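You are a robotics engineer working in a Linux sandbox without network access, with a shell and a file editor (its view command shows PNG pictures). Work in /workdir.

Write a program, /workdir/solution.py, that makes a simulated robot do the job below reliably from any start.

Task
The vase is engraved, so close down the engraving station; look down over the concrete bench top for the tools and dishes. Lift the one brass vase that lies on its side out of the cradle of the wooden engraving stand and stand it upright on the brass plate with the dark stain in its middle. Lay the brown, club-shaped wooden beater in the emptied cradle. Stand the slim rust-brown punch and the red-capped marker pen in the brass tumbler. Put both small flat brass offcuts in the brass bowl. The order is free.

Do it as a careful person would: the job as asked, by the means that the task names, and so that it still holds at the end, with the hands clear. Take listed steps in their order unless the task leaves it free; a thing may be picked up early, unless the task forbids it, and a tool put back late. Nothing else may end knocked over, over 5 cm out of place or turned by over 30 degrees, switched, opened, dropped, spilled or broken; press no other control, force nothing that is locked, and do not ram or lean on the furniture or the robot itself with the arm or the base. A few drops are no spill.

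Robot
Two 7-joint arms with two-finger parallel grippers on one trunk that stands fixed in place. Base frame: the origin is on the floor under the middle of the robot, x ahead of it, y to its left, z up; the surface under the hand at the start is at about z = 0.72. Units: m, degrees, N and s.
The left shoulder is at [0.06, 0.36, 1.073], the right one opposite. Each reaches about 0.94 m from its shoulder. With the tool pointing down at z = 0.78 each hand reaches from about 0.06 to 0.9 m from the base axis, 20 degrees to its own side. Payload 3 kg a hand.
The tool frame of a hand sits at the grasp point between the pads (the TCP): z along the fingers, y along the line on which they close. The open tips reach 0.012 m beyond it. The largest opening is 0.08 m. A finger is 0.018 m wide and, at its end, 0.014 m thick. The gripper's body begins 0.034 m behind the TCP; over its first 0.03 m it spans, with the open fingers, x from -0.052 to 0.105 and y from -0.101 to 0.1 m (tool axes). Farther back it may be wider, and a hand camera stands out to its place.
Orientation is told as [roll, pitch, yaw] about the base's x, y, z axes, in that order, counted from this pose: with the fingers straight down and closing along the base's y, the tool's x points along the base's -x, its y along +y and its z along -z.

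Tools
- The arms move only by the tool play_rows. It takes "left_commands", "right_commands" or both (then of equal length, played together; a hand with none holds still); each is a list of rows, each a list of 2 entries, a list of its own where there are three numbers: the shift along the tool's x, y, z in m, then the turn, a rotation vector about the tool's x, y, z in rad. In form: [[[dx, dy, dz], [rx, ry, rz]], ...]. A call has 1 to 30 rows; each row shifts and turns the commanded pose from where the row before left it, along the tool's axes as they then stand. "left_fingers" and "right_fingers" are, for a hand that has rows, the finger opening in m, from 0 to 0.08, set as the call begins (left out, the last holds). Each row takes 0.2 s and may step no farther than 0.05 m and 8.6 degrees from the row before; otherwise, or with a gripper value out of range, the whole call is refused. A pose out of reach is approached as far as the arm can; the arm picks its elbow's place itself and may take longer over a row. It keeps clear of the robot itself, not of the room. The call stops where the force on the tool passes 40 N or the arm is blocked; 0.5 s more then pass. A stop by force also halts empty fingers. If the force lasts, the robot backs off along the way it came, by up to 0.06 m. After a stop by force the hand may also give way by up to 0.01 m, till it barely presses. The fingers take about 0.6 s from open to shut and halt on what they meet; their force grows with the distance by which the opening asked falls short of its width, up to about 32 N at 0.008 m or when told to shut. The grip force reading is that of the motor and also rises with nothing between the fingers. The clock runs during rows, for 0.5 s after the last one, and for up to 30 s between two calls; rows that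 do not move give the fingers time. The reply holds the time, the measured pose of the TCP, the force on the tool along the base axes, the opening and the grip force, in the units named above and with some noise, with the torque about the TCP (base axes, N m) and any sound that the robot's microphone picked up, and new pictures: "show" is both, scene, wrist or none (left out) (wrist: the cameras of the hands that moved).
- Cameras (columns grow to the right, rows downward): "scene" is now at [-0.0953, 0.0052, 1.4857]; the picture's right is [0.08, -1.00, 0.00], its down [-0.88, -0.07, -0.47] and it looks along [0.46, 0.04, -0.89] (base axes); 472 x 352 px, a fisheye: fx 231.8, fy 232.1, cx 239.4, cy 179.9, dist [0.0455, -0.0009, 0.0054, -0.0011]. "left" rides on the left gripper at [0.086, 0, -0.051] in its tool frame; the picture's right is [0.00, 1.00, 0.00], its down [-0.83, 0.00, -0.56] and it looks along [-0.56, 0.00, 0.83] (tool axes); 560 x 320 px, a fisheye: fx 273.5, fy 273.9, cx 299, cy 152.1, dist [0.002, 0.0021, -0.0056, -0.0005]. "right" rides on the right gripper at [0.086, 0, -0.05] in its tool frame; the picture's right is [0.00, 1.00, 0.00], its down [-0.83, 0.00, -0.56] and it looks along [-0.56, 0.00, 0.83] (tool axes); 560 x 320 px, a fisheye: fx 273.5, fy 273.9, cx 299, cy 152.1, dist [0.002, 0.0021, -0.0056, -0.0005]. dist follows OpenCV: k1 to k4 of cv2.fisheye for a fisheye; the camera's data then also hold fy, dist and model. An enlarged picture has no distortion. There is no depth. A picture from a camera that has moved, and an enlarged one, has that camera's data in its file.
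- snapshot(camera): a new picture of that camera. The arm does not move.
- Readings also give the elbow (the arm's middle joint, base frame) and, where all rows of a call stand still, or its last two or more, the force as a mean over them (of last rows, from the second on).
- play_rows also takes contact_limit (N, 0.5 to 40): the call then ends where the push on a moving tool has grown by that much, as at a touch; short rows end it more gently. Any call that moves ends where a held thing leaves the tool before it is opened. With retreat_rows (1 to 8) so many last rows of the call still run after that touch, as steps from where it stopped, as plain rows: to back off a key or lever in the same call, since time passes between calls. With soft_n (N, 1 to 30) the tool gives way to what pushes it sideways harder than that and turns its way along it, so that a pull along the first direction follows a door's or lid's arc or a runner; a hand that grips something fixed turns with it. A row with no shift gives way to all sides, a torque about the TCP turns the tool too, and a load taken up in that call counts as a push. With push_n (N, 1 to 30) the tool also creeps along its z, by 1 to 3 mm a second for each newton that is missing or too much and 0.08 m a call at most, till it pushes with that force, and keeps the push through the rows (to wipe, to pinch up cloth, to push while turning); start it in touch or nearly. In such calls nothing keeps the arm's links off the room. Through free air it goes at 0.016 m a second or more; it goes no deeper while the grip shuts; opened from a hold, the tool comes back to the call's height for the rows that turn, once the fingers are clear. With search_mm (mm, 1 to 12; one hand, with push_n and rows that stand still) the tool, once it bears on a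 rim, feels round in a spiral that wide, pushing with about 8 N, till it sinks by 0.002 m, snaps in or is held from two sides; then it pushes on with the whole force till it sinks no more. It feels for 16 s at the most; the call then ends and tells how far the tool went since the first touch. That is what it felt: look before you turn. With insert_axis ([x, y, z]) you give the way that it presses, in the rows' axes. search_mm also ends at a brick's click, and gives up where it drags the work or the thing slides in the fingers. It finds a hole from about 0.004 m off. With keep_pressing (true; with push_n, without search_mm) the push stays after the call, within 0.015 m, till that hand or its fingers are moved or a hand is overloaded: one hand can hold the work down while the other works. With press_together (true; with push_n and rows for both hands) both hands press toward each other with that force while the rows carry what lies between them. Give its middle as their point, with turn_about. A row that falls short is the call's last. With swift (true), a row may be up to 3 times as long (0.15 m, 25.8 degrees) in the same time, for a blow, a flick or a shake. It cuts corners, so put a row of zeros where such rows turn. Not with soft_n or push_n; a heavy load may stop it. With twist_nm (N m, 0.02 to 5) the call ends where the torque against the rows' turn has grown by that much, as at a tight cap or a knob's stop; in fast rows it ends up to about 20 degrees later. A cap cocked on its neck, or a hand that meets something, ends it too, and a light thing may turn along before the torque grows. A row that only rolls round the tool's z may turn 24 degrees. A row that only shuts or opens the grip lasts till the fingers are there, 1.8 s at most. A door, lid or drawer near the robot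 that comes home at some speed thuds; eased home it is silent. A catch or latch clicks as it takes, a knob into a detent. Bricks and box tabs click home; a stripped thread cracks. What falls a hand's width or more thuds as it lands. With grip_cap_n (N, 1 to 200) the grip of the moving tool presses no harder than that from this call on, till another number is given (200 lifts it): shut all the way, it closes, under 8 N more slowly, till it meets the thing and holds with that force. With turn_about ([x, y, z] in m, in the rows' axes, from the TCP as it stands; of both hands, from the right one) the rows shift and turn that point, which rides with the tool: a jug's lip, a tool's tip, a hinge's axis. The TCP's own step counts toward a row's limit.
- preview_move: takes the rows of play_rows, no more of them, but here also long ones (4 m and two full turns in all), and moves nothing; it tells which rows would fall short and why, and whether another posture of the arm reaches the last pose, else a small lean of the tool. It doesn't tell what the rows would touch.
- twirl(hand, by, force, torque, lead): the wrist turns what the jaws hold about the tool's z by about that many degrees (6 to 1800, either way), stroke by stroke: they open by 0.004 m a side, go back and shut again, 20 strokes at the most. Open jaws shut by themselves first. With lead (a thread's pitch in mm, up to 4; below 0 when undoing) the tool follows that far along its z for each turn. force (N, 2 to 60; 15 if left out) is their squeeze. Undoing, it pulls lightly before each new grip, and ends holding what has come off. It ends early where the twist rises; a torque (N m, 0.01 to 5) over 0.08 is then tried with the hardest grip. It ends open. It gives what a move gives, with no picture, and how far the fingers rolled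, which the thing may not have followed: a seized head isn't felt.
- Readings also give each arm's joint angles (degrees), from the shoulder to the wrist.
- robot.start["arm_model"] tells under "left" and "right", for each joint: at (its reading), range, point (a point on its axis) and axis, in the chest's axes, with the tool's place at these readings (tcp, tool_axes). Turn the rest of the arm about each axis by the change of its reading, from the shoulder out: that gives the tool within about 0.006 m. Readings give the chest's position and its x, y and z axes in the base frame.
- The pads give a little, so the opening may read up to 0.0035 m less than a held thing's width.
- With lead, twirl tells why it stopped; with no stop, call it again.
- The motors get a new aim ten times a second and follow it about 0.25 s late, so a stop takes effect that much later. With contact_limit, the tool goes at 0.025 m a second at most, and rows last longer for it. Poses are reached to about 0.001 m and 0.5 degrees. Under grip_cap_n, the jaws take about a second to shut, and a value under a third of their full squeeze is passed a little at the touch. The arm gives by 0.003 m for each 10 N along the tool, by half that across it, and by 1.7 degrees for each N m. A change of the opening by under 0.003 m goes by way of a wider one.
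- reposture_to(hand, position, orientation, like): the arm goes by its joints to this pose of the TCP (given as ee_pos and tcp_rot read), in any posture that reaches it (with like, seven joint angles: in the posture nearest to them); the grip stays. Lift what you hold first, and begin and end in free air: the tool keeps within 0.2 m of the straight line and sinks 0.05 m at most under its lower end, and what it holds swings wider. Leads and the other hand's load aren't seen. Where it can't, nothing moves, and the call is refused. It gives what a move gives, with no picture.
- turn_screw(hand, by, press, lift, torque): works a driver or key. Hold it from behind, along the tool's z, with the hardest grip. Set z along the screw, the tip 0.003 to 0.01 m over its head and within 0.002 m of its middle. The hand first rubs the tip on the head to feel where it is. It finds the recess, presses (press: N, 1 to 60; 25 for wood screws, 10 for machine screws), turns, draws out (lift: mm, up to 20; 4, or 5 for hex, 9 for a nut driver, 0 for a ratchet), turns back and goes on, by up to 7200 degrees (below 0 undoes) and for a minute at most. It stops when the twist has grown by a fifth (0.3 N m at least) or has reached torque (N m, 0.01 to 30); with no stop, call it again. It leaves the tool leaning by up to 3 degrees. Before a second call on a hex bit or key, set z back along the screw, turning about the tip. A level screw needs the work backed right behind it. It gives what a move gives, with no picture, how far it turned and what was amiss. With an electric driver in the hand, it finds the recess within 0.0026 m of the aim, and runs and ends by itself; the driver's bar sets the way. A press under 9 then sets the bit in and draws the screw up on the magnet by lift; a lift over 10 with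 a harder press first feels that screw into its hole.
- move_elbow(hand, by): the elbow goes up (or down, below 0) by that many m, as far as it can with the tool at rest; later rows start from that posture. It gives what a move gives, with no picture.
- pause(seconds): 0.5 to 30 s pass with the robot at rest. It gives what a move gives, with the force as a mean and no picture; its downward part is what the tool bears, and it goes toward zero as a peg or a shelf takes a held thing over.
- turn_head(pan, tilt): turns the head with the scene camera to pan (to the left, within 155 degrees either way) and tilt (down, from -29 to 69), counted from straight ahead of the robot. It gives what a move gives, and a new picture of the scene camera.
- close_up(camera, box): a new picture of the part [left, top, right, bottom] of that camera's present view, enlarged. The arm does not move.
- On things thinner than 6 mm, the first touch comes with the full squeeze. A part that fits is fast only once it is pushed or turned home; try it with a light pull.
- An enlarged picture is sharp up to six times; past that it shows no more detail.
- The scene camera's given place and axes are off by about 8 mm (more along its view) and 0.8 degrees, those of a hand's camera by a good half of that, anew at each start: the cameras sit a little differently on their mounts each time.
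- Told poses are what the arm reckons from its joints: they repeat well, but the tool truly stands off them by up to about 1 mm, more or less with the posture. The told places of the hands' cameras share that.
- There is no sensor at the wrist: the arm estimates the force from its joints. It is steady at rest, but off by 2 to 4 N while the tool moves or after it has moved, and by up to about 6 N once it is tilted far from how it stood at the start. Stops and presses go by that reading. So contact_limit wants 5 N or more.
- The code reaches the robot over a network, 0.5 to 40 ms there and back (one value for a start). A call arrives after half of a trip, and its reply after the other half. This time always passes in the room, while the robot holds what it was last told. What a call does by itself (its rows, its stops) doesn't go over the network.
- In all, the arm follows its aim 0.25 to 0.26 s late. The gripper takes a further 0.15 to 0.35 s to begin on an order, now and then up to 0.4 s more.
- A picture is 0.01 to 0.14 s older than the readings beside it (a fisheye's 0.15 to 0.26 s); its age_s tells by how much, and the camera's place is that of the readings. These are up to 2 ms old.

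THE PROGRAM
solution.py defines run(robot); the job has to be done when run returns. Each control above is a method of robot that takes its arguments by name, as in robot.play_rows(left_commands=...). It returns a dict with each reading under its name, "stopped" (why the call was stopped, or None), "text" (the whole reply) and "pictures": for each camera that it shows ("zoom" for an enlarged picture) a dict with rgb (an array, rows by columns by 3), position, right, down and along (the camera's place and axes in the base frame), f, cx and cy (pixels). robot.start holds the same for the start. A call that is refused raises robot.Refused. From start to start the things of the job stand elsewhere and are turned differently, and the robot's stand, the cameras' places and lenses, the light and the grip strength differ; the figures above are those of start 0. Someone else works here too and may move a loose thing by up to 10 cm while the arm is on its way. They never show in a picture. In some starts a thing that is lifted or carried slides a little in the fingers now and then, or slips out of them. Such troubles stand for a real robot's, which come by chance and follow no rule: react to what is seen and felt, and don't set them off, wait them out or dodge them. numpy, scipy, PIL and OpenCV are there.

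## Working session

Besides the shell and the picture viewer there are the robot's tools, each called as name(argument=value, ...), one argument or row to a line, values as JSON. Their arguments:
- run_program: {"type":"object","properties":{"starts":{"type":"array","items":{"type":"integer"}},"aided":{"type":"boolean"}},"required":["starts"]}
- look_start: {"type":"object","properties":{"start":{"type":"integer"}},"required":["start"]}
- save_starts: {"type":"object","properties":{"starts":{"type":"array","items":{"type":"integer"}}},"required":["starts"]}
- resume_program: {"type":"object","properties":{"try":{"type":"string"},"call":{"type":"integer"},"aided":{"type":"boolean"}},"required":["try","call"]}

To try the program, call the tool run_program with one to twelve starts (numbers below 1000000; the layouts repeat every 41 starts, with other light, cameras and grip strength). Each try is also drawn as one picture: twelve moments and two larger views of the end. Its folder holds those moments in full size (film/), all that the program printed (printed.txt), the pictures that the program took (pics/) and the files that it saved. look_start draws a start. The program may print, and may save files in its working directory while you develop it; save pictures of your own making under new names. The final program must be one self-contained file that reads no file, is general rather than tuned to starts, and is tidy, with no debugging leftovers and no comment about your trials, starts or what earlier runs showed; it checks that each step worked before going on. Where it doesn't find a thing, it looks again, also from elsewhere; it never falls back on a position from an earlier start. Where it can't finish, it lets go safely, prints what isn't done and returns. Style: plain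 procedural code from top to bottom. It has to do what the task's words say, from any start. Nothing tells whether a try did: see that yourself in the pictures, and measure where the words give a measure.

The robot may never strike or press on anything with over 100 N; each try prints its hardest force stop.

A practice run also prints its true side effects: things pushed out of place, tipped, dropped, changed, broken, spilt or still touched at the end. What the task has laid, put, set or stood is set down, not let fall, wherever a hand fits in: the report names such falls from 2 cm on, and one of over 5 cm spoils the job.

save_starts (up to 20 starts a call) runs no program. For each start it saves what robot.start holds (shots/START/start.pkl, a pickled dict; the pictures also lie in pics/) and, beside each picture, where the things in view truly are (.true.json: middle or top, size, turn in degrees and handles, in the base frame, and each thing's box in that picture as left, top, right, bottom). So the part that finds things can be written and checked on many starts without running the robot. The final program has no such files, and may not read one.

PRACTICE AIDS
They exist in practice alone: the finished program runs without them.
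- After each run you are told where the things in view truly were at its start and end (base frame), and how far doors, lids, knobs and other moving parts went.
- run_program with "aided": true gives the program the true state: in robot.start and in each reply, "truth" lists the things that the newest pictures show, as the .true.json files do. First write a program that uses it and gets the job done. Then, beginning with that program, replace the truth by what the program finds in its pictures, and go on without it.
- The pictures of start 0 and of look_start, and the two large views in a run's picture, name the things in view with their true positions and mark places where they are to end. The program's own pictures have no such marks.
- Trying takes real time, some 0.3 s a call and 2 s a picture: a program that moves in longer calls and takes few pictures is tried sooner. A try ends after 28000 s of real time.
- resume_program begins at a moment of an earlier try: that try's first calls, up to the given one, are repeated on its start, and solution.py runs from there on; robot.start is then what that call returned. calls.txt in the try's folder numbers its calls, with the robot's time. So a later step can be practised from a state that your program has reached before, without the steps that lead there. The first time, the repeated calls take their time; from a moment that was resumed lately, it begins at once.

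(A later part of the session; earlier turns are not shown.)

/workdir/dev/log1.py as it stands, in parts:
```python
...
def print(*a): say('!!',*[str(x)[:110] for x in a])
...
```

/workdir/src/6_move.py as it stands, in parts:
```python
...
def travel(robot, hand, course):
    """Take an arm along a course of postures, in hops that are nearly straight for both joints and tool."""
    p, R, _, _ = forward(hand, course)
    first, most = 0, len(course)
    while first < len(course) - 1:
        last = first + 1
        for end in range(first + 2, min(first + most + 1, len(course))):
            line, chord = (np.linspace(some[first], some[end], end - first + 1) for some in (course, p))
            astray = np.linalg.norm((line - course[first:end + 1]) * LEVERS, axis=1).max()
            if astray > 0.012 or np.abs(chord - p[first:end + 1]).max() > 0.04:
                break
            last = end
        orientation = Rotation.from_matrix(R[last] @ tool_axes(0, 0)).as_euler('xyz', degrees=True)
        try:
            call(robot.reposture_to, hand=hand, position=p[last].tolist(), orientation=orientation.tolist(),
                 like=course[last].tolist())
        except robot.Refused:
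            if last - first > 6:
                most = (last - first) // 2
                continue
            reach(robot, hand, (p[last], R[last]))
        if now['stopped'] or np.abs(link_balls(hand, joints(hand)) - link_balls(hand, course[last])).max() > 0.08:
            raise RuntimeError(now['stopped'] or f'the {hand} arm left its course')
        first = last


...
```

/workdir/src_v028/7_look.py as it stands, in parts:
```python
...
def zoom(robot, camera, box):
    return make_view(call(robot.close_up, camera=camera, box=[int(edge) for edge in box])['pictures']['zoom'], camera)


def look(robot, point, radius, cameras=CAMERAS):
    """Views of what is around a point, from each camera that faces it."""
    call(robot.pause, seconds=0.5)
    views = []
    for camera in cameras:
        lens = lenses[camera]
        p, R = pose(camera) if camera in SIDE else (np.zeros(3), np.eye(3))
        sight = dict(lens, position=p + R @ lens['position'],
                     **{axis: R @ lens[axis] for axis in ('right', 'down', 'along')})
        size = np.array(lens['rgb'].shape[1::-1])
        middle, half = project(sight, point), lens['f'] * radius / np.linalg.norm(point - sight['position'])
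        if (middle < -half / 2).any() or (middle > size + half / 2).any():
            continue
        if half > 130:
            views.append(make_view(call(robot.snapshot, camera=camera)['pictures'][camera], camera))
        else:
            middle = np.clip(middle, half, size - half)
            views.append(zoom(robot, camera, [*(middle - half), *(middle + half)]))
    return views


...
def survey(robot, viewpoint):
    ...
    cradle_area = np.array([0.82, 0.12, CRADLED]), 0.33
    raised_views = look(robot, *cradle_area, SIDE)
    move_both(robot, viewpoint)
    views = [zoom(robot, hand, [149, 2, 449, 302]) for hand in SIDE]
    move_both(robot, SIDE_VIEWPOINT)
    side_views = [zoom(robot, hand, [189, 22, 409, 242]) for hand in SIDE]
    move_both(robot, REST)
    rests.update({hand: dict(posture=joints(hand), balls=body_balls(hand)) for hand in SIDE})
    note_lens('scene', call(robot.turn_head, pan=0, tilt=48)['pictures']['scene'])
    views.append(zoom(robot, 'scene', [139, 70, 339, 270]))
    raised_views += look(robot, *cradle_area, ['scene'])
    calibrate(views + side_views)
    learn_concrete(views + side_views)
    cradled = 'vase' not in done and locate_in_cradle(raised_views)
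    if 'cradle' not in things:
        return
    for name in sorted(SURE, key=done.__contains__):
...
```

run_program(
  starts=[262,263,264,265,266,267,268,269,297,327],
  aided=false,
)

```text
start 262: the program ran to its end; ended at 653 s after 339 calls; force stops 0; side effects: none; picture: runs/030_start262/film.png
truly, at the start (base frame, m): unfinished brass vase middle [0.827, 0.11, 1.067], turned -77.0 degrees; tarnished brass plate middle [0.522, -0.17, 0.73], turned -166.0 degrees; wooden beater middle [0.502, 0.279, 0.736], turned 6.0 degrees; stand cradle top [0.827, 0.11, 1.03], turned -77.0 degrees; marker pen middle [0.274, 0.249, 0.729], turned -125.0 degrees; brass tumbler middle [0.459, 0.043, 0.768], turned 75.0 degrees; engraving stand middle [0.832, 0.107, 0.889], turned -90.0 degrees; engraving punch middle [0.341, 0.057, 0.724], turned -91.0 degrees; brass offcut middle [0.283, -0.326, 0.724], turned -66.0 degrees; brass bowl middle [0.34, -0.477, 0.745], turned 144.0 degrees; brass offcut middle [0.378, -0.194, 0.724], turned 86.0 degrees; rail nut middle [0.784, 0.03, 1.019], turned to 0.0 degrees (shut 0.0, open 1440.0)
truly, at the end (base frame, m): unfinished brass vase middle [0.48, -0.128, 0.875], turned 44.0 degrees; tarnished brass plate middle [0.483, -0.129, 0.73], turned -166.0 degrees; wooden beater middle [0.81, 0.106, 1.064], turned 13.0 degrees; marker pen middle [0.463, 0.022, 0.792], turned -84.0 degrees; brass tumbler middle [0.459, 0.043, 0.768], turned 75.0 degrees; engraving stand middle [0.832, 0.107, 0.889], turned -90.0 degrees; brass offcut middle [0.339, -0.477, 0.74], turned 1.0 degrees; brass bowl middle [0.34, -0.477, 0.745], turned 144.0 degrees; brass offcut middle [0.34, -0.478, 0.732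], turned 159.0 degrees; finished brass vase middle [0.487, 0.631, 0.878], turned -65.0 degrees
truly, parts that move: rail nut turns from 0 (shut) to 1440 (open) degrees: 0 at the start, 0 to 0 on the way, 0 at the end; washer slides from 0 (shut) to 6 (open) mm: -0 at the start, -0 to -0 on the way, -0 at the end; rail nut turns from 0 (shut) to 1440 (open) degrees: 0 at the start, 0 to 0 on the way, 0 at the end; rail nut turns from 0 (shut) to 1440 (open) degrees: 0 at the start, 0 to 0 on the way, 0 at the end
the hand did not get to the first offcut

start 263: the program ran to its end; ended at 480 s after 244 calls; force stops 0; side effects: none; picture: runs/030_start263/film.png
truly, at the start (base frame, m): unfinished brass vase middle [0.827, 0.11, 1.067], turned -77.0 degrees; tarnished brass plate middle [0.505, -0.193, 0.73], turned 167.0 degrees; wooden beater middle [0.474, 0.265, 0.736], turned 40.0 degrees; stand cradle top [0.827, 0.11, 1.03], turned -77.0 degrees; marker pen middle [0.291, 0.24, 0.729], turned 89.0 degrees; brass tumbler middle [0.419, 0.004, 0.768], turned 20.0 degrees; engraving stand middle [0.832, 0.107, 0.889], turned -90.0 degrees; engraving punch middle [0.341, 0.057, 0.724], turned -91.0 degrees; brass offcut middle [0.29, -0.075, 0.724], turned -76.0 degrees; brass bowl middle [0.302, -0.253, 0.745], turned 102.0 degrees; brass offcut middle [0.348, -0.423, 0.724], turned -108.0 degrees; rail nut middle [0.784, 0.03, 1.019], turned to 0.0 degrees (shut 0.0, open 1440.0)
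truly, at the end (base frame, m): unfinished brass vase middle [0.502, -0.195, 0.875], turned 34.0 degrees; tarnished brass plate middle [0.505, -0.193, 0.73], turned 167.0 degrees; wooden beater middle [0.823, 0.109, 1.061], turned 13.0 degrees; stand cradle top [0.827, 0.11, 1.03], turned -77.0 degrees; marker pen middle [0.428, -0.016, 0.792], turned 121.0 degrees; brass tumbler middle [0.419, 0.004, 0.768], turned 20.0 degrees; engraving stand middle [0.832, 0.107, 0.889], turned -90.0 degrees; brass offcut middle [0.302, -0.253, 0.739], turned -151.0 degrees; brass bowl middle [0.302, -0.253, 0.745], turned 102.0 degrees; brass offcut middle [0.305, -0.253, 0.731], turned -152.0 degrees; finished brass vase middle [0.487, 0.631, 0.878], turned -65.0 degrees
truly, parts that move: rail nut turns from 0 (shut) to 1440 (open) degrees: 0 at the start, 0 to 0 on the way, 0 at the end; washer slides from 0 (shut) to 6 (open) mm: -0 at the start, -0 to -0 on the way, 0 at the end; rail nut turns from 0 (shut) to 1440 (open) degrees: 0 at the start, 0 to 0 on the way, 0 at the end; rail nut turns from 0 (shut) to 1440 (open) degrees: 0 at the start, 0 to 0 on the way, 0 at the end

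start 264: the program ran to its end; ended at 573 s after 269 calls; force stops 0; side effects: none; picture: runs/030_start264/film.png
truly, at the start (base frame, m): unfinished brass vase middle [0.777, 0.211, 1.067], turned -77.0 degrees; tarnished brass plate middle [0.491, -0.086, 0.73], turned -94.0 degrees; wooden beater middle [0.403, 0.308, 0.736], turned 22.0 degrees; stand cradle top [0.777, 0.21, 1.03], turned -77.0 degrees; marker pen middle [0.234, 0.201, 0.729], turned -81.0 degrees; brass tumbler middle [0.356, 0.178, 0.768], turned 162.0 degrees; engraving stand middle [0.782, 0.207, 0.889], turned -90.0 degrees; engraving punch middle [0.291, 0.158, 0.724], turned -91.0 degrees; brass offcut middle [0.293, -0.094, 0.724], turned -141.0 degrees; brass bowl middle [0.345, -0.29, 0.745], turned -115.0 degrees; brass offcut middle [0.307, -0.031, 0.724], turned -133.0 degrees; rail nut middle [0.734, 0.13, 1.019], turned to 0.0 degrees (shut 0.0, open 1440.0)
truly, at the end (base frame, m): unfinished brass vase middle [0.487, -0.088, 0.875], turned 50.0 degrees; tarnished brass plate middle [0.491, -0.086, 0.73], turned -94.0 degrees; wooden beater middle [0.78, 0.21, 1.06], turned -167.0 degrees; stand cradle top [0.777, 0.21, 1.03], turned -77.0 degrees; marker pen middle [0.367, 0.16, 0.792], turned 115.0 degrees; brass tumbler middle [0.356, 0.178, 0.768], turned 162.0 degrees; engraving stand middle [0.782, 0.207, 0.889], turned -90.0 degrees; brass offcut middle [0.343, -0.279, 0.735], turned -168.0 degrees; brass bowl middle [0.345, -0.29, 0.745], turned -115.0 degrees; brass offcut middle [0.343, -0.292, 0.732], turned -166.0 degrees; finished brass vase middle [0.437, 0.731, 0.878], turned -65.0 degrees
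truly, parts that move: rail nut turns from 0 (shut) to 1440 (open) degrees: 0 at the start, 0 to 0 on the way, 0 at the end; washer slides from 0 (shut) to 6 (open) mm: -0 at the start, -0 to -0 on the way, 0 at the end; rail nut turns from 0 (shut) to 1440 (open) degrees: 0 at the start, 0 to 0 on the way, 0 at the end; rail nut turns from 0 (shut) to 1440 (open) degrees: 0 at the start, 0 to 0 on the way, 0 at the end

start 265: the program ran to its end; ended at 477 s after 249 calls; force stops 0; side effects: none; picture: runs/030_start265/film.png
truly, at the start (base frame, m): unfinished brass vase middle [0.827, 0.161, 1.067], turned -77.0 degrees; tarnished brass plate middle [0.52, -0.07, 0.73], turned -90.0 degrees; wooden beater middle [0.531, 0.36, 0.736], turned 172.0 degrees; stand cradle top [0.827, 0.16, 1.03], turned -77.0 degrees; marker pen middle [0.435, 0.11, 0.729], turned 136.0 degrees; brass tumbler middle [0.427, 0.254, 0.768], turned 46.0 degrees; engraving stand middle [0.832, 0.157, 0.889], turned -90.0 degrees; engraving punch middle [0.341, 0.108, 0.724], turned -91.0 degrees; brass offcut middle [0.273, -0.095, 0.724], turned -51.0 degrees; brass bowl middle [0.394, -0.273, 0.745], turned -68.0 degrees; brass offcut middle [0.398, -0.423, 0.724], turned 178.0 degrees; rail nut middle [0.784, 0.08, 1.019], turned to 0.0 degrees (shut 0.0, open 1440.0)
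truly, at the end (base frame, m): unfinished brass vase middle [0.516, -0.068, 0.875], turned 50.0 degrees; tarnished brass plate middle [0.52, -0.07, 0.73], turned -90.0 degrees; wooden beater middle [0.826, 0.161, 1.061], turned -167.0 degrees; stand cradle top [0.827, 0.16, 1.03], turned -77.0 degrees; marker pen middle [0.43, 0.233, 0.792], turned 104.0 degrees; brass tumbler middle [0.427, 0.254, 0.768], turned 47.0 degrees; engraving stand middle [0.832, 0.157, 0.889], turned -90.0 degrees; brass offcut middle [0.391, -0.273, 0.741], turned -11.0 degrees; brass bowl middle [0.394, -0.273, 0.745], turned -68.0 degrees; brass offcut middle [0.393, -0.275, 0.733], turned 173.0 degrees; finished brass vase middle [0.487, 0.681, 0.878], turned -65.0 degrees
truly, parts that move: rail nut turns from 0 (shut) to 1440 (open) degrees: 0 at the start, 0 to 0 on the way, 0 at the end; washer slides from 0 (shut) to 6 (open) mm: -0 at the start, -0 to -0 on the way, 0 at the end; rail nut turns from 0 (shut) to 1440 (open) degrees: 0 at the start, 0 to 0 on the way, 0 at the end; rail nut turns from 0 (shut) to 1440 (open) degrees: 0 at the start, 0 to 0 on the way, 0 at the end

start 266: the program ran to its end; ended at 562 s after 272 calls; force stops 0; side effects: none; picture: runs/030_start266/film.png
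truly, at the start (base frame, m): unfinished brass vase middle [0.777, 0.111, 1.067], turned -77.0 degrees; tarnished brass plate middle [0.536, -0.191, 0.73], turned -86.0 degrees; wooden beater middle [0.493, 0.207, 0.736], turned -96.0 degrees; stand cradle top [0.777, 0.11, 1.03], turned -77.0 degrees; marker pen middle [0.277, 0.197, 0.729], turned 60.0 degrees; brass tumbler middle [0.38, 0.177, 0.768], turned -88.0 degrees; engraving stand middle [0.782, 0.107, 0.889], turned -90.0 degrees; engraving punch middle [0.291, 0.058, 0.724], turned -91.0 degrees; brass offcut middle [0.239, -0.152, 0.724], turned 15.0 degrees; brass bowl middle [0.246, -0.296, 0.745], turned 28.0 degrees; brass offcut middle [0.404, -0.333, 0.724], turned -92.0 degrees; rail nut middle [0.734, 0.03, 1.019], turned to 0.0 degrees (shut 0.0, open 1440.0)
truly, at the end (base frame, m): unfinished brass vase middle [0.53, -0.189, 0.875], turned -124.0 degrees; tarnished brass plate middle [0.536, -0.191, 0.73], turned -85.0 degrees; wooden beater middle [0.777, 0.109, 1.06], turned 12.0 degrees; stand cradle top [0.777, 0.11, 1.03], turned -77.0 degrees; marker pen middle [0.385, 0.165, 0.791], turned 7.0 degrees; brass tumbler middle [0.38, 0.177, 0.768], turned -88.0 degrees; engraving stand middle [0.782, 0.107, 0.889], turned -90.0 degrees; brass offcut middle [0.246, -0.293, 0.74], turned 56.0 degrees; brass bowl middle [0.246, -0.296, 0.745], turned 28.0 degrees; brass offcut middle [0.245, -0.297, 0.732], turned -138.0 degrees; finished brass vase middle [0.437, 0.631, 0.878], turned -65.0 degrees
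truly, parts that move: rail nut turns from 0 (shut) to 1440 (open) degrees: 0 at the start, 0 to 0 on the way, 0 at the end; washer slides from 0 (shut) to 6 (open) mm: -0 at the start, -0 to -0 on the way, -0 at the end; rail nut turns from 0 (shut) to 1440 (open) degrees: 0 at the start, 0 to 0 on the way, 0 at the end; rail nut turns from 0 (shut) to 1440 (open) degrees: 0 at the start, 0 to 0 on the way, 0 at the end; rail nut turns from 0 (shut) to 1440 (open) degrees: 0 at the start, 0 to 0 on the way, 0 at the end

start 267: the program ran to its end; ended at 477 s after 245 calls; force stops 0; side effects: none; picture: runs/030_start267/film.png
truly, at the start (base frame, m): unfinished brass vase middle [0.827, 0.16, 1.067], turned -77.0 degrees; tarnished brass plate middle [0.52, -0.07, 0.73], turned -90.0 degrees; wooden beater middle [0.477, 0.282, 0.736], turned -46.0 degrees; stand cradle top [0.827, 0.16, 1.03], turned -77.0 degrees; marker pen middle [0.291, 0.285, 0.729], turned 29.0 degrees; brass tumbler middle [0.43, 0.079, 0.768], turned 90.0 degrees; engraving stand middle [0.832, 0.157, 0.889], turned -90.0 degrees; engraving punch middle [0.341, 0.107, 0.724], turned -91.0 degrees; brass offcut middle [0.315, -0.219, 0.724], turned 166.0 degrees; brass bowl middle [0.289, -0.399, 0.745], turned -176.0 degrees; brass offcut middle [0.421, -0.311, 0.724], turned 161.0 degrees; rail nut middle [0.784, 0.08, 1.019], turned to 0.0 degrees (shut 0.0, open 1440.0)
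truly, at the end (base frame, m): unfinished brass vase middle [0.516, -0.074, 0.875], turned 49.0 degrees; tarnished brass plate middle [0.52, -0.07, 0.73], turned -90.0 degrees; wooden beater middle [0.824, 0.159, 1.061], turned 13.0 degrees; stand cradle top [0.827, 0.16, 1.03], turned -77.0 degrees; marker pen middle [0.44, 0.06, 0.792], turned -69.0 degrees; brass tumbler middle [0.43, 0.079, 0.768], turned 90.0 degrees; engraving stand middle [0.832, 0.157, 0.889], turned -90.0 degrees; brass offcut middle [0.302, -0.405, 0.736], turned 63.0 degrees; brass bowl middle [0.289, -0.399, 0.745], turned -176.0 degrees; brass offcut middle [0.287, -0.4, 0.732], turned -132.0 degrees; finished brass vase middle [0.487, 0.681, 0.878], turned -65.0 degrees
truly, parts that move: rail nut turns from 0 (shut) to 1440 (open) degrees: 0 at the start, 0 to 0 on the way, 0 at the end; washer slides from 0 (shut) to 6 (open) mm: -0 at the start, -0 to -0 on the way, -0 at the end; rail nut turns from 0 (shut) to 1440 (open) degrees: 0 at the start, 0 to 0 on the way, 0 at the end; rail nut turns from 0 (shut) to 1440 (open) degrees: 0 at the start, 0 to 0 on the way, 0 at the end

start 268: the program ran to its end; ended at 496 s after 248 calls; force stops 0; side effects: none; picture: runs/030_start268/film.png
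truly, at the start (base frame, m): unfinished brass vase middle [0.877, 0.21, 1.067], turned -77.0 degrees; tarnished brass plate middle [0.57, -0.02, 0.73], turned -90.0 degrees; wooden beater middle [0.53, 0.39, 0.736], turned 0.0 degrees; stand cradle top [0.877, 0.21, 1.03], turned -77.0 degrees; marker pen middle [0.422, 0.266, 0.729], turned -164.0 degrees; brass tumbler middle [0.537, 0.183, 0.768], turned -96.0 degrees; engraving stand middle [0.882, 0.207, 0.889], turned -90.0 degrees; engraving punch middle [0.391, 0.157, 0.724], turned -91.0 degrees; brass offcut middle [0.361, 0.005, 0.724], turned -60.0 degrees; brass bowl middle [0.34, -0.162, 0.745], turned 17.0 degrees; brass offcut middle [0.365, -0.357, 0.724], turned -47.0 degrees; rail nut middle [0.834, 0.13, 1.019], turned to 0.0 degrees (shut 0.0, open 1440.0)
truly, at the end (base frame, m): unfinished brass vase middle [0.568, -0.024, 0.875], turned 59.0 degrees; tarnished brass plate middle [0.57, -0.02, 0.73], turned -90.0 degrees; wooden beater middle [0.868, 0.207, 1.062], turned 13.0 degrees; stand cradle top [0.877, 0.209, 1.03], turned -77.0 degrees; marker pen middle [0.516, 0.183, 0.792], turned 174.0 degrees; brass tumbler middle [0.537, 0.183, 0.768], turned -96.0 degrees; engraving stand middle [0.882, 0.207, 0.889], turned -90.0 degrees; brass offcut middle [0.336, -0.162, 0.74], turned -159.0 degrees; brass bowl middle [0.34, -0.162, 0.745], turned 17.0 degrees
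truly, parts that move: rail nut turns from 0 (shut) to 1440 (open) degrees: 0 at the start, 0 to 0 on the way, 0 at the end; washer slides from 0 (shut) to 6 (open) mm: -0 at the start, -0 to -0 on the way, 0 at the end; rail nut turns from 0 (shut) to 1440 (open) degrees: 0 at the start, 0 to 0 on the way, 0 at the end; rail nut turns from 0 (shut) to 1440 (open) degrees: 0 at the start, 0 to 0 on the way, 0 at the end

start 269: the program ran to its end; ended at 464 s after 248 calls; force stops 0; side effects: none; picture: runs/030_start269/film.png
truly, at the start (base frame, m): unfinished brass vase middle [0.777, 0.211, 1.067], turned -77.0 degrees; tarnished brass plate middle [0.423, 0.045, 0.73], turned 6.0 degrees; wooden beater middle [0.43, 0.39, 0.736], turned 0.0 degrees; stand cradle top [0.777, 0.21, 1.03], turned -77.0 degrees; marker pen middle [0.336, 0.241, 0.729], turned 103.0 degrees; brass tumbler middle [0.436, 0.25, 0.768], turned -37.0 degrees; engraving stand middle [0.782, 0.207, 0.889], turned -90.0 degrees; engraving punch middle [0.291, 0.158, 0.724], turned -91.0 degrees; brass offcut middle [0.249, 0.019, 0.724], turned -53.0 degrees; brass bowl middle [0.298, -0.314, 0.745], turned 152.0 degrees; brass offcut middle [0.455, -0.243, 0.724], turned -48.0 degrees; rail nut middle [0.734, 0.13, 1.019], turned to 0.0 degrees (shut 0.0, open 1440.0)
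truly, at the end (base frame, m): unfinished brass vase middle [0.424, 0.044, 0.875], turned -164.0 degrees; tarnished brass plate middle [0.423, 0.045, 0.73], turned 6.0 degrees; wooden beater middle [0.777, 0.209, 1.06], turned 13.0 degrees; stand cradle top [0.777, 0.21, 1.03], turned -77.0 degrees; marker pen middle [0.436, 0.229, 0.792], turned -90.0 degrees; brass tumbler middle [0.436, 0.25, 0.768], turned -36.0 degrees; engraving stand middle [0.782, 0.207, 0.889], turned -90.0 degrees; brass offcut middle [0.298, -0.314, 0.74], turned -26.0 degrees; brass bowl middle [0.298, -0.314, 0.745], turned 152.0 degrees; brass offcut middle [0.3, -0.315, 0.732], turned -29.0 degrees; finished brass vase middle [0.437, 0.731, 0.878], turned -65.0 degrees
truly, parts that move: rail nut turns from 0 (shut) to 1440 (open) degrees: 0 at the start, 0 to 0 on the way, 0 at the end; washer slides from 0 (shut) to 6 (open) mm: -0 at the start, -0 to -0 on the way, -0 at the end; rail nut turns from 0 (shut) to 1440 (open) degrees: 0 at the start, 0 to 0 on the way, 0 at the end; rail nut turns from 0 (shut) to 1440 (open) degrees: 0 at the start, 0 to 0 on the way, 0 at the end; rail nut turns from 0 (shut) to 1440 (open) degrees: 0 at the start, 0 to 0 on the way, 0 at the end

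start 297: the program ran to its end; ended at 696 s after 345 calls; force stops 0; side effects: none; picture: runs/030_start297/film.png
truly, at the start (base frame, m): unfinished brass vase middle [0.777, 0.21, 1.067], turned -77.0 degrees; tarnished brass plate middle [0.47, -0.02, 0.73], turned -90.0 degrees; wooden beater middle [0.485, 0.417, 0.736], turned -14.0 degrees; stand cradle top [0.777, 0.21, 1.03], turned -77.0 degrees; marker pen middle [0.376, 0.16, 0.729], turned 145.0 degrees; brass tumbler middle [0.412, 0.28, 0.768], turned -153.0 degrees; engraving stand middle [0.782, 0.207, 0.889], turned -90.0 degrees; engraving punch middle [0.291, 0.157, 0.724], turned -91.0 degrees; brass offcut middle [0.274, -0.111, 0.724], turned 2.0 degrees; brass bowl middle [0.37, -0.336, 0.745], turned -5.0 degrees; brass offcut middle [0.443, -0.161, 0.724], turned -45.0 degrees; rail nut middle [0.734, 0.13, 1.019], turned to 0.0 degrees (shut 0.0, open 1440.0)
truly, at the end (base frame, m): unfinished brass vase middle [0.469, -0.019, 0.875], turned 46.0 degrees; tarnished brass plate middle [0.47, -0.02, 0.73], turned -90.0 degrees; wooden beater middle [0.763, 0.207, 1.063], turned 13.0 degrees; stand cradle top [0.777, 0.21, 1.03], turned -77.0 degrees; marker pen middle [0.413, 0.302, 0.792], turned -86.0 degrees; brass tumbler middle [0.412, 0.28, 0.768], turned -153.0 degrees; engraving stand middle [0.782, 0.207, 0.889], turned -90.0 degrees; brass offcut middle [0.371, -0.336, 0.739], turned 38.0 degrees; brass bowl middle [0.37, -0.336, 0.745], turned -5.0 degrees; brass offcut middle [0.373, -0.335, 0.731], turned 41.0 degrees; finished brass vase middle [0.437, 0.731, 0.878], turned -65.0 degrees
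truly, parts that move: rail nut turns from 0 (shut) to 1440 (open) degrees: 0 at the start, 0 to 0 on the way, 0 at the end; rail nut turns from 0 (shut) to 1440 (open) degrees: 0 at the start, 0 to 0 on the way, 0 at the end; washer slides from 0 (shut) to 6 (open) mm: -0 at the start, -0 to -0 on the way, 0 at the end; rail nut turns from 0 (shut) to 1440 (open) degrees: 0 at the start, 0 to 0 on the way, 0 at the end
the hand did not get to the punch
stopped (right hand): the held thing left the tool; the commanded pose is now the measured one
the pen slipped out of the fingers

start 327: the program ran to its end; ended at 550 s after 268 calls; force stops 0; side effects: none; picture: runs/030_start327/film.png
truly, at the start (base frame, m): unfinished brass vase middle [0.777, 0.41, 1.067], turned -77.0 degrees; tarnished brass plate middle [0.474, 0.099, 0.73], turned 9.0 degrees; wooden beater middle [0.352, 0.551, 0.736], turned 175.0 degrees; stand cradle top [0.777, 0.41, 1.03], turned -77.0 degrees; marker pen middle [0.395, 0.32, 0.729], turned 156.0 degrees; brass tumbler middle [0.422, 0.443, 0.768], turned -43.0 degrees; engraving stand middle [0.782, 0.407, 0.889], turned -90.0 degrees; engraving punch middle [0.291, 0.357, 0.724], turned -91.0 degrees; brass offcut middle [0.221, 0.136, 0.724], turned -161.0 degrees; brass bowl middle [0.243, -0.114, 0.745], turned -169.0 degrees; brass offcut middle [0.345, -0.131, 0.724], turned 86.0 degrees; rail nut middle [0.734, 0.33, 1.019], turned to 0.0 degrees (shut 0.0, open 1440.0)
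truly, at the end (base frame, m): unfinished brass vase middle [0.475, 0.101, 0.875], turned -62.0 degrees; tarnished brass plate middle [0.474, 0.099, 0.73], turned 9.0 degrees; wooden beater middle [0.78, 0.41, 1.06], turned -166.0 degrees; stand cradle top [0.777, 0.41, 1.03], turned -77.0 degrees; marker pen middle [0.417, 0.465, 0.792], turned -63.0 degrees; brass tumbler middle [0.422, 0.443, 0.768], turned -43.0 degrees; engraving stand middle [0.782, 0.407, 0.889], turned -90.0 degrees; brass offcut middle [0.242, -0.112, 0.74], turned -111.0 degrees; brass bowl middle [0.243, -0.114, 0.745], turned -169.0 degrees
truly, parts that move: rail nut turns from 0 (shut) to 1440 (open) degrees: 0 at the start, 0 to 0 on the way, 0 at the end; rail nut turns from 0 (shut) to 1440 (open) degrees: 0 at the start, 0 to 0 on the way, 0 at the end; washer slides from 0 (shut) to 6 (open) mm: -0 at the start, -0 to -0 on the way, -0 at the end; rail nut turns from 0 (shut) to 1440 (open) degrees: 0 at the start, 0 to 0 on the way, 0 at the end
```

```bash
cd /workdir && python tools/endcheck.py 030 262:.459,.043,.34,-.477 263:.419,.004,.302,-.253 264:.356,.178,.345,-.29 265:.427,.254,.394,-.273 266:.38,.177,.246,-.296 267:.43,.079,.289,-.399 268:.537,.183,.34,-.162 269:.436,.25,.298,-.314 297:.412,.28,.37,-.336 327:.422,.443,.243,-.114; for s in 262 297; do awk '{printf "%s:%s:%s ", $1,$2,$4} END{print ""}' runs/030_start$s/calls.txt | sed 's/play_rows/R/g; s/reposture_to/P/g; s/close_up/z/g; s/snapshot/S/g; s/pause/w/g; s/turn_head/H/g' | cut -c1-2300 | fold -w 200; done
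```

```text
1:1.0:w 2:1.0:S 3:1.1:S 4:3.2:R 5:3.2:z 6:3.2:z 7:7.0:R 8:7.0:z 9:7.0:z 10:8.7:R 11:9.8:H 12:9.8:z 13:10.8:w 14:10.9:z 15:42.5:R 16:44.3:P 17:45.7:P 18:46.8:w 19:46.8:z 20:46.8:z 21:46.8:S 22:52.3:R 2
3:56.5:R 24:58.0:R 25:61.8:R 26:63.7:P 27:65.4:P 28:66.4:w 29:66.4:z 30:66.4:z 31:70.3:R 32:70.3:z 33:70.4:z 34:74.1:R 35:74.1:z 36:74.1:z 37:75.8:R 38:76.8:H 39:76.8:z 40:77.9:w 41:77.9:z 42:109.2:R 
43:111.2:P 44:112.7:P 45:113.9:P 46:114.9:w 47:114.9:z 48:114.9:S 49:114.9:z 50:120.2:R 51:124.5:R 52:126.0:R 53:128.1:R 54:129.2:R 55:130.9:R 56:145.4:P 57:147.0:P 58:148.3:P 59:149.5:P 60:150.5:w 61
:150.5:z 62:150.5:S 63:150.5:z 64:153.1:R 65:155.9:R 66:158.9:R 67:160.8:R 68:162.7:R 69:167.8:P 70:170.7:P 71:172.3:P 72:173.2:R 73:175.4:P 74:177.1:P 75:178.1:w 76:178.1:z 77:178.1:z 78:178.1:S 79:1
84.2:R 80:186.3:P 81:187.3:w 82:187.3:z 83:187.3:z 84:187.3:S 85:191.0:R 86:195.2:R 87:196.9:R 88:199.2:R 89:200.5:R 90:202.2:R 91:206.3:P 92:207.2:P 93:208.2:P 94:209.4:P 95:210.4:w 96:210.4:z 97:210
.4:z 98:210.4:S 99:213.1:R 100:215.9:R 101:218.4:R 102:219.4:w 103:219.4:z 104:219.4:z 105:219.5:S 106:221.5:R 107:223.4:R 108:224.4:w 109:224.4:z 110:224.5:z 111:224.5:S 112:237.5:P 113:238.9:P 114:2
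41.0:R 115:243.5:P 116:245.0:P 117:247.3:P 118:248.3:w 119:248.3:z 120:248.4:S 121:248.4:z 122:251.1:R 123:255.3:R 124:256.8:R 125:259.1:R 126:260.4:R 127:262.1:R 128:276.0:P 129:277.3:P 130:278.7:P 1
31:279.9:P 132:280.9:w 133:280.9:z 134:280.9:S 135:281.0:z 136:282.2:R 137:285.1:R 138:287.4:R 139:289.3:R 140:291.4:R 141:295.8:P 142:298.2:P 143:300.5:P 144:301.7:R 145:303.8:P 146:305.3:P 147:306.3
:w 148:306.3:z 149:306.4:z 150:306.4:S 151:308.3:R 152:312.5:R 153:314.2:R 154:316.3:R 155:317.6:R 156:319.3:R 157:324.8:P 158:325.8:P 159:326.9:P 160:327.9:P 161:328.9:w 162:328.9:z 163:328.9:z 164:3
28.9:S 165:329.9:R 166:332.7:R 167:335.4:R 168:336.4:w 169:336.4:z 170:336.4:z 171:336.4:S 172:338.5:R 173:340.6:R 174:341.6:w 175:341.6:z 176:341.6:z 177:341.6:S 178:345.6:R 179:347.2:P 180:348.8:P 1
81:350.0:P 182:351.1:P 183:352.1:w 184:352.1:z 185:352.1:z 186:352.2:S 187:361.9:R 188:366.1:R 189:367.8:R 190:369.9:R 191:371.2:R 192:372.9:R 193:388.1:P 194:389.5:P 195:390.7:P 196:391.9:P 197:392.9
:w 198:392.9:z 199:392.9:z 200:392.9:S 201:399.2:R 202:403.9:R 203:408.0:R 204:409.0:w 205:409.0:z 2
1:1.0:w 2:1.1:S 3:1.1:S 4:3.6:R 5:3.6:z 6:3.6:z 7:7.4:R 8:7.4:z 9:7.4:z 10:9.1:R 11:10.4:H 12:10.4:z 13:11.4:w 14:11.4:z 15:43.0:R 16:45.6:P 17:47.3:P 18:48.7:P 19:49.8:w 20:49.8:z 21:49.8:S 22:49.8:z
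 23:53.5:R 24:57.7:R 25:59.2:R 26:61.3:R 27:62.4:R 28:64.1:R 29:69.5:P 30:70.7:P 31:71.5:P 32:72.6:w 33:72.6:z 34:72.6:S 35:72.6:z 36:74.8:R 37:77.6:R 38:80.1:R 39:81.1:w 40:81.2:z 41:81.2:S 42:81.2:z
 43:83.3:R 44:85.4:R 45:86.4:w 46:86.4:z 47:86.4:S 48:86.4:z 49:90.4:R 50:96.1:P 51:97.1:w 52:97.1:z 53:97.2:S 54:97.2:z 55:101.8:R 56:106.1:R 57:107.8:R 58:109.9:R 59:111.1:R 60:112.8:R 61:122.6:P 62
:123.8:P 63:124.9:P 64:126.1:P 65:127.2:w 66:127.2:z 67:127.2:S 68:127.2:z 69:128.8:R 70:131.6:R 71:134.1:R 72:135.1:w 73:135.1:z 74:135.1:S 75:135.2:z 76:137.2:R 77:139.3:R 78:140.3:w 79:140.3:z 80:1
40.4:S 81:140.4:z 82:145.9:P 83:148.3:P 84:150.5:P 85:152.0:R 86:153.6:P 87:155.8:P 88:157.1:P 89:159.1:P 90:160.1:w 91:160.1:z 92:160.1:z 93:160.2:S 94:167.9:R 95:172.3:R 96:173.8:R 97:177.8:R 98:180
.3:P 99:181.8:P 100:184.1:P 101:185.1:w 102:185.1:z 103:185.1:z 104:189.8:R 105:189.8:z 106:189.8:z 107:194.3:R 108:194.3:z 109:194.3:z 110:196.1:R 111:197.1:H 112:197.1:z 113:198.1:w 114:198.1:z 115:
228.8:R 116:230.8:P 117:232.3:P 118:233.8:P 119:234.8:w 120:234.8:z 121:234.8:z 122:234.8:S 123:242.7:R 124:246.9:R 125:248.6:R 126:250.7:R 127:252.2:R 128:253.9:R 129:258.1:P 130:260.0:P 131:261.3:P 
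132:262.8:P 133:263.8:w 134:263.8:z 135:263.8:z 136:263.8:S 137:268.8:R 138:273.4:R 139:276.5:R 140:278.2:R 141:280.3:R 142:285.1:P 143:286.8:P 144:288.7:P 145:290.2:R 146:291.9:P 147:293.9:P 148:295.
7:P 149:297.9:P 150:298.9:w 151:298.9:z 152:298.9:S 153:298.9:z 154:304.8:R 155:308.9:R 156:310.6:R 157:313.1:R 158:314.4:R 159:316.1:R 160:329.8:P 161:332.1:P 162:333.4:P 163:334.4:w 164:334.4:z 165:
334.5:S 166:334.5:z 167:342.7:R 168:347.3:R 169:350.6:R 170:351.6:w 171:351.6:z 172:351.7:S 173:351.7:z 174:352.5:R 175:354.2:R 176:356.3:R 177:357.4:w 178:357.4:z 179:357.4:S 180:357.4:z 181:364.1:P 
182:365.3:P 183:366.9:P 184:368.8:P 185:370.9:R 186:373.0:P 187:374.9:P 188:376.4:P 189:378.4:P 190:379.4:w 191:379.4:z 192:379.5:z 193:379.5:S 194:383.4:R 195:387.6:R 196:389.1:R 197:391.2:R 198:392.
3:R 199:394.0:R 200:409.8:P 201:412.3:P 202:414.1:P 203:416.2:P 204:417.9:P 205:419.9:P 206:420.9:w 
```

View /tmp/a.png

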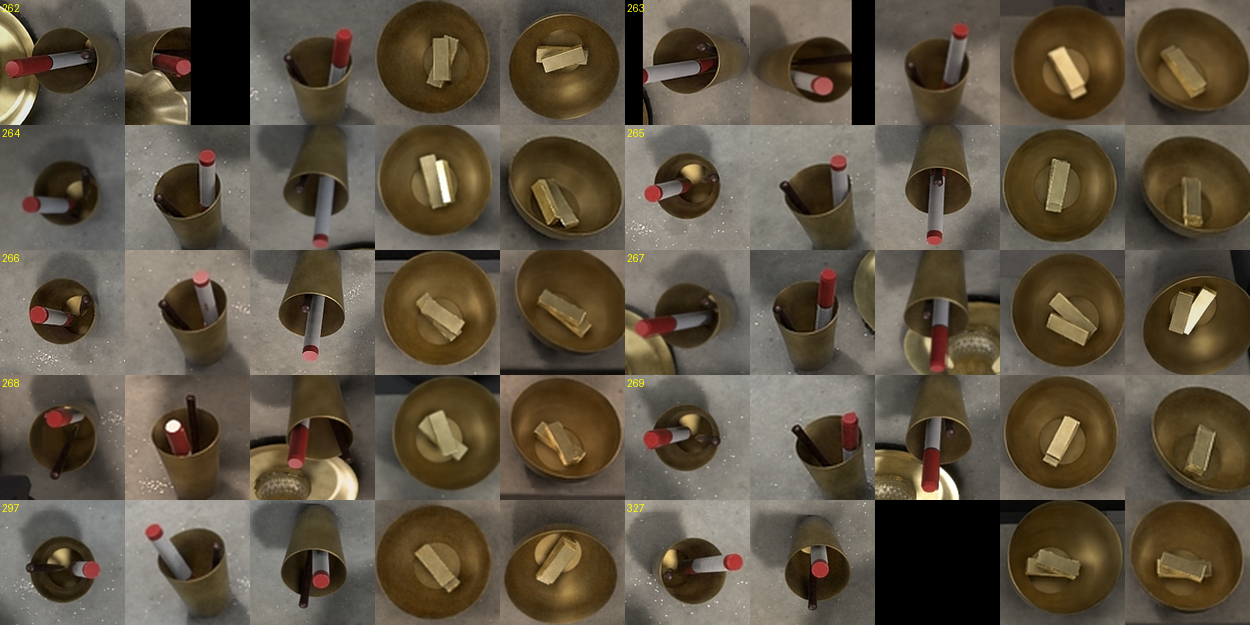

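```bash
cd /workdir && cat > solution.py <<'E'
def run(robot):
    print(robot.start['text'][:1500])
    for c in ('left', 'right', 'scene'):
        robot.snapshot(camera=c)
    print(robot.pause(seconds=1)['text'][:900])
E
```

```text
(no output)
```

resume_program(
  try="runs/030_start262",
  call=23,
  aided=true,
)

```text
start 262: the program ran to its end; ended at 58 s after 4 calls; force stops 0; side effects: plate is still touched; picture: runs/031_start262/film.png
truly, at the start (base frame, m): unfinished brass vase middle [0.827, 0.11, 1.067], turned -77.0 degrees; tarnished brass plate middle [0.522, -0.17, 0.73], turned -166.0 degrees; wooden beater middle [0.502, 0.279, 0.736], turned 6.0 degrees; stand cradle top [0.827, 0.11, 1.03], turned -77.0 degrees; marker pen middle [0.274, 0.249, 0.729], turned -125.0 degrees; brass tumbler middle [0.459, 0.043, 0.768], turned 75.0 degrees; engraving stand middle [0.832, 0.107, 0.889], turned -90.0 degrees; engraving punch middle [0.341, 0.057, 0.724], turned -91.0 degrees; brass offcut middle [0.283, -0.326, 0.724], turned -66.0 degrees; brass bowl middle [0.34, -0.477, 0.745], turned 144.0 degrees; brass offcut middle [0.378, -0.194, 0.724], turned 86.0 degrees; rail nut middle [0.784, 0.03, 1.019], turned to 0.0 degrees (shut 0.0, open 1440.0)
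truly, at the end (base frame, m): unfinished brass vase middle [0.827, 0.11, 1.067], turned -77.0 degrees; tarnished brass plate middle [0.48, -0.131, 0.73], turned -165.0 degrees; wooden beater middle [0.502, 0.279, 0.736], turned 6.0 degrees; stand cradle top [0.827, 0.11, 1.03], turned -77.0 degrees; marker pen middle [0.274, 0.249, 0.729], turned -125.0 degrees; brass tumbler middle [0.459, 0.043, 0.768], turned 75.0 degrees; engraving stand middle [0.832, 0.107, 0.889], turned -90.0 degrees; engraving punch middle [0.341, 0.057, 0.724], turned -91.0 degrees; brass offcut middle [0.283, -0.326, 0.724], turned -66.0 degrees; brass bowl middle [0.34, -0.477, 0.745], turned 144.0 degrees; brass offcut middle [0.378, -0.194, 0.724], turned 86.0 degrees; empty sachet middle [0.562, -0.497, 0.721], its own corners [[0.562, -0.459, 0.722], [0.555, -0.54, 0.721], [0.599, -0.489, 0.72], [0.599, -0.489, 0.72]], 100% lying open; finished brass vase middle [0.487, 0.631, 0.878], turned -65.0 degrees
truly, parts that move: rail nut turns from 0 (shut) to 1440 (open) degrees: 0 at the start, 0 to 0 on the way, 0 at the end
t: 56.5
left_ee_pos: [0.3305, 0.619, 1.2501]
left_tcp_rot: [-0.1, -21.8, -72.0]
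left_force: [1.3, 2.3, 1.4]
left_wrist_torque: [-0.21, 0.13, -0.1]
left_width: 0.0799
left_grip_force: 0.1
left_joint angles: [14.9, -44.2, -46.2, 118.0, -8.5, 97.4, -94.4]
left_elbow: [-0.0979, 0.464, 1.3391]
right_ee_pos: [0.378, -0.1941, 0.7527]
right_tcp_rot: [-0.3, 9.2, 86.8]
right_force: [0.2, 0.5, 2.3]
right_wrist_torque: [-0.11, -0.13, -0.09]
right_width: 0.0375
right_grip_force: 0.1
right_joint angles: [36.1, 19.5, -9.8, 155.9, -27.7, 10.4, -32.6]
right_elbow: [0.2151, -0.2641, 1.344]
right joints allow a turn about the tool's z of: [220.0, -200.0]
chest position: [-0.0002, -0.0001, 1.073]
chest axes: [[1.0, 0.0, 0.0001], [0.0, 1.0, 0.0001], [-0.0001, -0.0001, 1.0]]
head pan, tilt: [0.0, 48.0]
stopped in row 7 (right hand): the force on the tool changed by as much as was asked; the commanded pose now lies on the row's line, as far along as the tool got
t: 58.0
left_ee_pos: [0.3306, 0.6191, 1.25]
left_tcp_rot: [-0.1, -21.8, -72.0]
left_force: [1.2, 1.9, 1.3]
left_mean force: [1.26, 2.13, 1.25]
left_wrist_torque: [-0.12, 0.19, -0.1]
left_width: 0.0799
left_grip_force: 0.0
left_joint angles: [14.9, -44.2, -46.2, 118.0, -8.5, 97.4, -94.4]
left_elbow: [-0.0979, 0.464, 1.3391]
right_ee_pos: [0.378, -0.1941, 0.7527]
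right_tcp_rot: [-0.2, 9.2, 86.8]
right_force: [0.2, 0.4, 2.4]
right_mean force: [0.26, 0.45, 2.46]
right_wrist_torque: [-0.12, -0.15, -0.1]
right_width: 0.0375
right_grip_force: 0.1
right_joint angles: [36.0, 19.5, -9.8, 155.9, -27.7, 10.5, -32.6]
right_elbow: [0.2158, -0.264, 1.3438]
chest position: [-0.0001, 0.0, 1.073]
chest axes: [[1.0, 0.0, 0.0], [0.0, 1.0, 0.0], [0.0, 0.0, 1.0]]
head pan, tilt: [0.0, 48.0]
```

resume_program(
  try="runs/030_start297",
  call=95,
  aided=true,
)

```text
start 297: the program ran to its end; ended at 174 s after 4 calls; force stops 0; side effects: marker is still touched; picture: runs/032_start297/film.png
truly, at the start (base frame, m): unfinished brass vase middle [0.777, 0.21, 1.067], turned -77.0 degrees; tarnished brass plate middle [0.47, -0.02, 0.73], turned -90.0 degrees; wooden beater middle [0.485, 0.417, 0.736], turned -14.0 degrees; stand cradle top [0.777, 0.21, 1.03], turned -77.0 degrees; marker pen middle [0.376, 0.16, 0.729], turned 145.0 degrees; brass tumbler middle [0.412, 0.28, 0.768], turned -153.0 degrees; engraving stand middle [0.782, 0.207, 0.889], turned -90.0 degrees; engraving punch middle [0.291, 0.157, 0.724], turned -91.0 degrees; brass offcut middle [0.274, -0.111, 0.724], turned 2.0 degrees; brass bowl middle [0.37, -0.336, 0.745], turned -5.0 degrees; brass offcut middle [0.443, -0.161, 0.724], turned -45.0 degrees; rail nut middle [0.734, 0.13, 1.019], turned to 0.0 degrees (shut 0.0, open 1440.0)
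truly, at the end (base frame, m): unfinished brass vase middle [0.777, 0.21, 1.067], turned -77.0 degrees; tarnished brass plate middle [0.47, -0.02, 0.73], turned -90.0 degrees; wooden beater middle [0.485, 0.417, 0.736], turned -14.0 degrees; stand cradle top [0.777, 0.21, 1.03], turned -77.0 degrees; marker pen middle [0.376, 0.158, 0.729], turned 144.0 degrees; brass tumbler middle [0.412, 0.28, 0.768], turned -153.0 degrees; engraving stand middle [0.782, 0.207, 0.889], turned -90.0 degrees; engraving punch middle [0.291, 0.157, 0.724], turned -91.0 degrees; brass bowl middle [0.37, -0.336, 0.745], turned -5.0 degrees; crumpled grey film middle [0.259, 0.498, 0.726], its own corners [[0.216, 0.576, 0.72], [0.221, 0.417, 0.724], [0.312, 0.444, 0.722], [0.291, 0.56, 0.731]], 100% lying open; rubber slipper middle [0.427, 0.57, 0.746], turned -72.0 degrees; finished brass vase middle [0.437, 0.731, 0.878], turned -65.0 degrees
truly, parts that move: rail nut turns from 0 (shut) to 1440 (open) degrees: 0 at the start, 0 to 0 on the way, 0 at the end
t: 172.3
left_ee_pos: [0.3311, 0.6202, 1.2504]
left_tcp_rot: [-0.6, -21.7, -72.2]
left_force: [2.2, 1.0, -0.6]
left_wrist_torque: [-0.17, 0.19, -0.12]
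left_width: 0.0269
left_grip_force: 0.0
left_joint angles: [11.2, -40.9, -44.7, 117.5, -6.0, 97.6, -97.7]
left_elbow: [-0.088, 0.4481, 1.3502]
right_ee_pos: [0.2941, 0.2061, 0.7483]
right_tcp_rot: [-0.2, 7.2, 88.9]
right_force: [-2.0, 0.7, -1.0]
right_wrist_torque: [-0.1, -0.17, -0.17]
right_width: 0.0262
right_grip_force: 0.0
right_joint angles: [80.6, 44.3, -12.9, 104.8, 10.4, 39.0, -26.6]
right_elbow: [0.1241, -0.0889, 1.243]
right joints allow a turn about the tool's z of: [170.0, -220.0]
chest position: [-0.0, -0.0001, 1.073]
chest axes: [[1.0, 0.0, 0.0], [0.0, 1.0, 0.0], [0.0, 0.0, 1.0]]
head pan, tilt: [-0.1, 48.0]
stopped in row 7 (right hand): the force on the tool changed by as much as was asked; the commanded pose now lies on the row's line, as far along as the tool got
t: 173.9
left_ee_pos: [0.3311, 0.6202, 1.2504]
left_tcp_rot: [-0.6, -21.7, -72.2]
left_force: [2.3, 1.7, -0.4]
left_mean force: [2.13, 1.47, -0.54]
left_wrist_torque: [-0.22, 0.11, -0.19]
left_width: 0.0269
left_grip_force: 0.1
left_joint angles: [11.2, -40.9, -44.7, 117.5, -6.0, 97.6, -97.7]
left_elbow: [-0.088, 0.4481, 1.3502]
right_ee_pos: [0.2941, 0.2061, 0.7484]
right_tcp_rot: [-0.2, 7.2, 88.9]
right_force: [-1.6, 0.5, -1.4]
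right_mean force: [-1.75, 0.6, -1.29]
right_wrist_torque: [-0.1, -0.17, -0.15]
right_width: 0.0266
right_grip_force: 0.0
right_joint angles: [80.6, 44.2, -12.9, 104.8, 10.4, 39.0, -26.7]
right_elbow: [0.1241, -0.0889, 1.243]
chest position: [-0.0, -0.0001, 1.073]
chest axes: [[1.0, 0.0, 0.0], [0.0, 1.0, 0.0], [0.0, 0.0, 1.0]]
head pan, tilt: [-0.1, 48.0]
```

```bash
cd /workdir && cat src/*.py > solution.py && cmp solution.py dev/final_028.py
```

```text
(no output)
```

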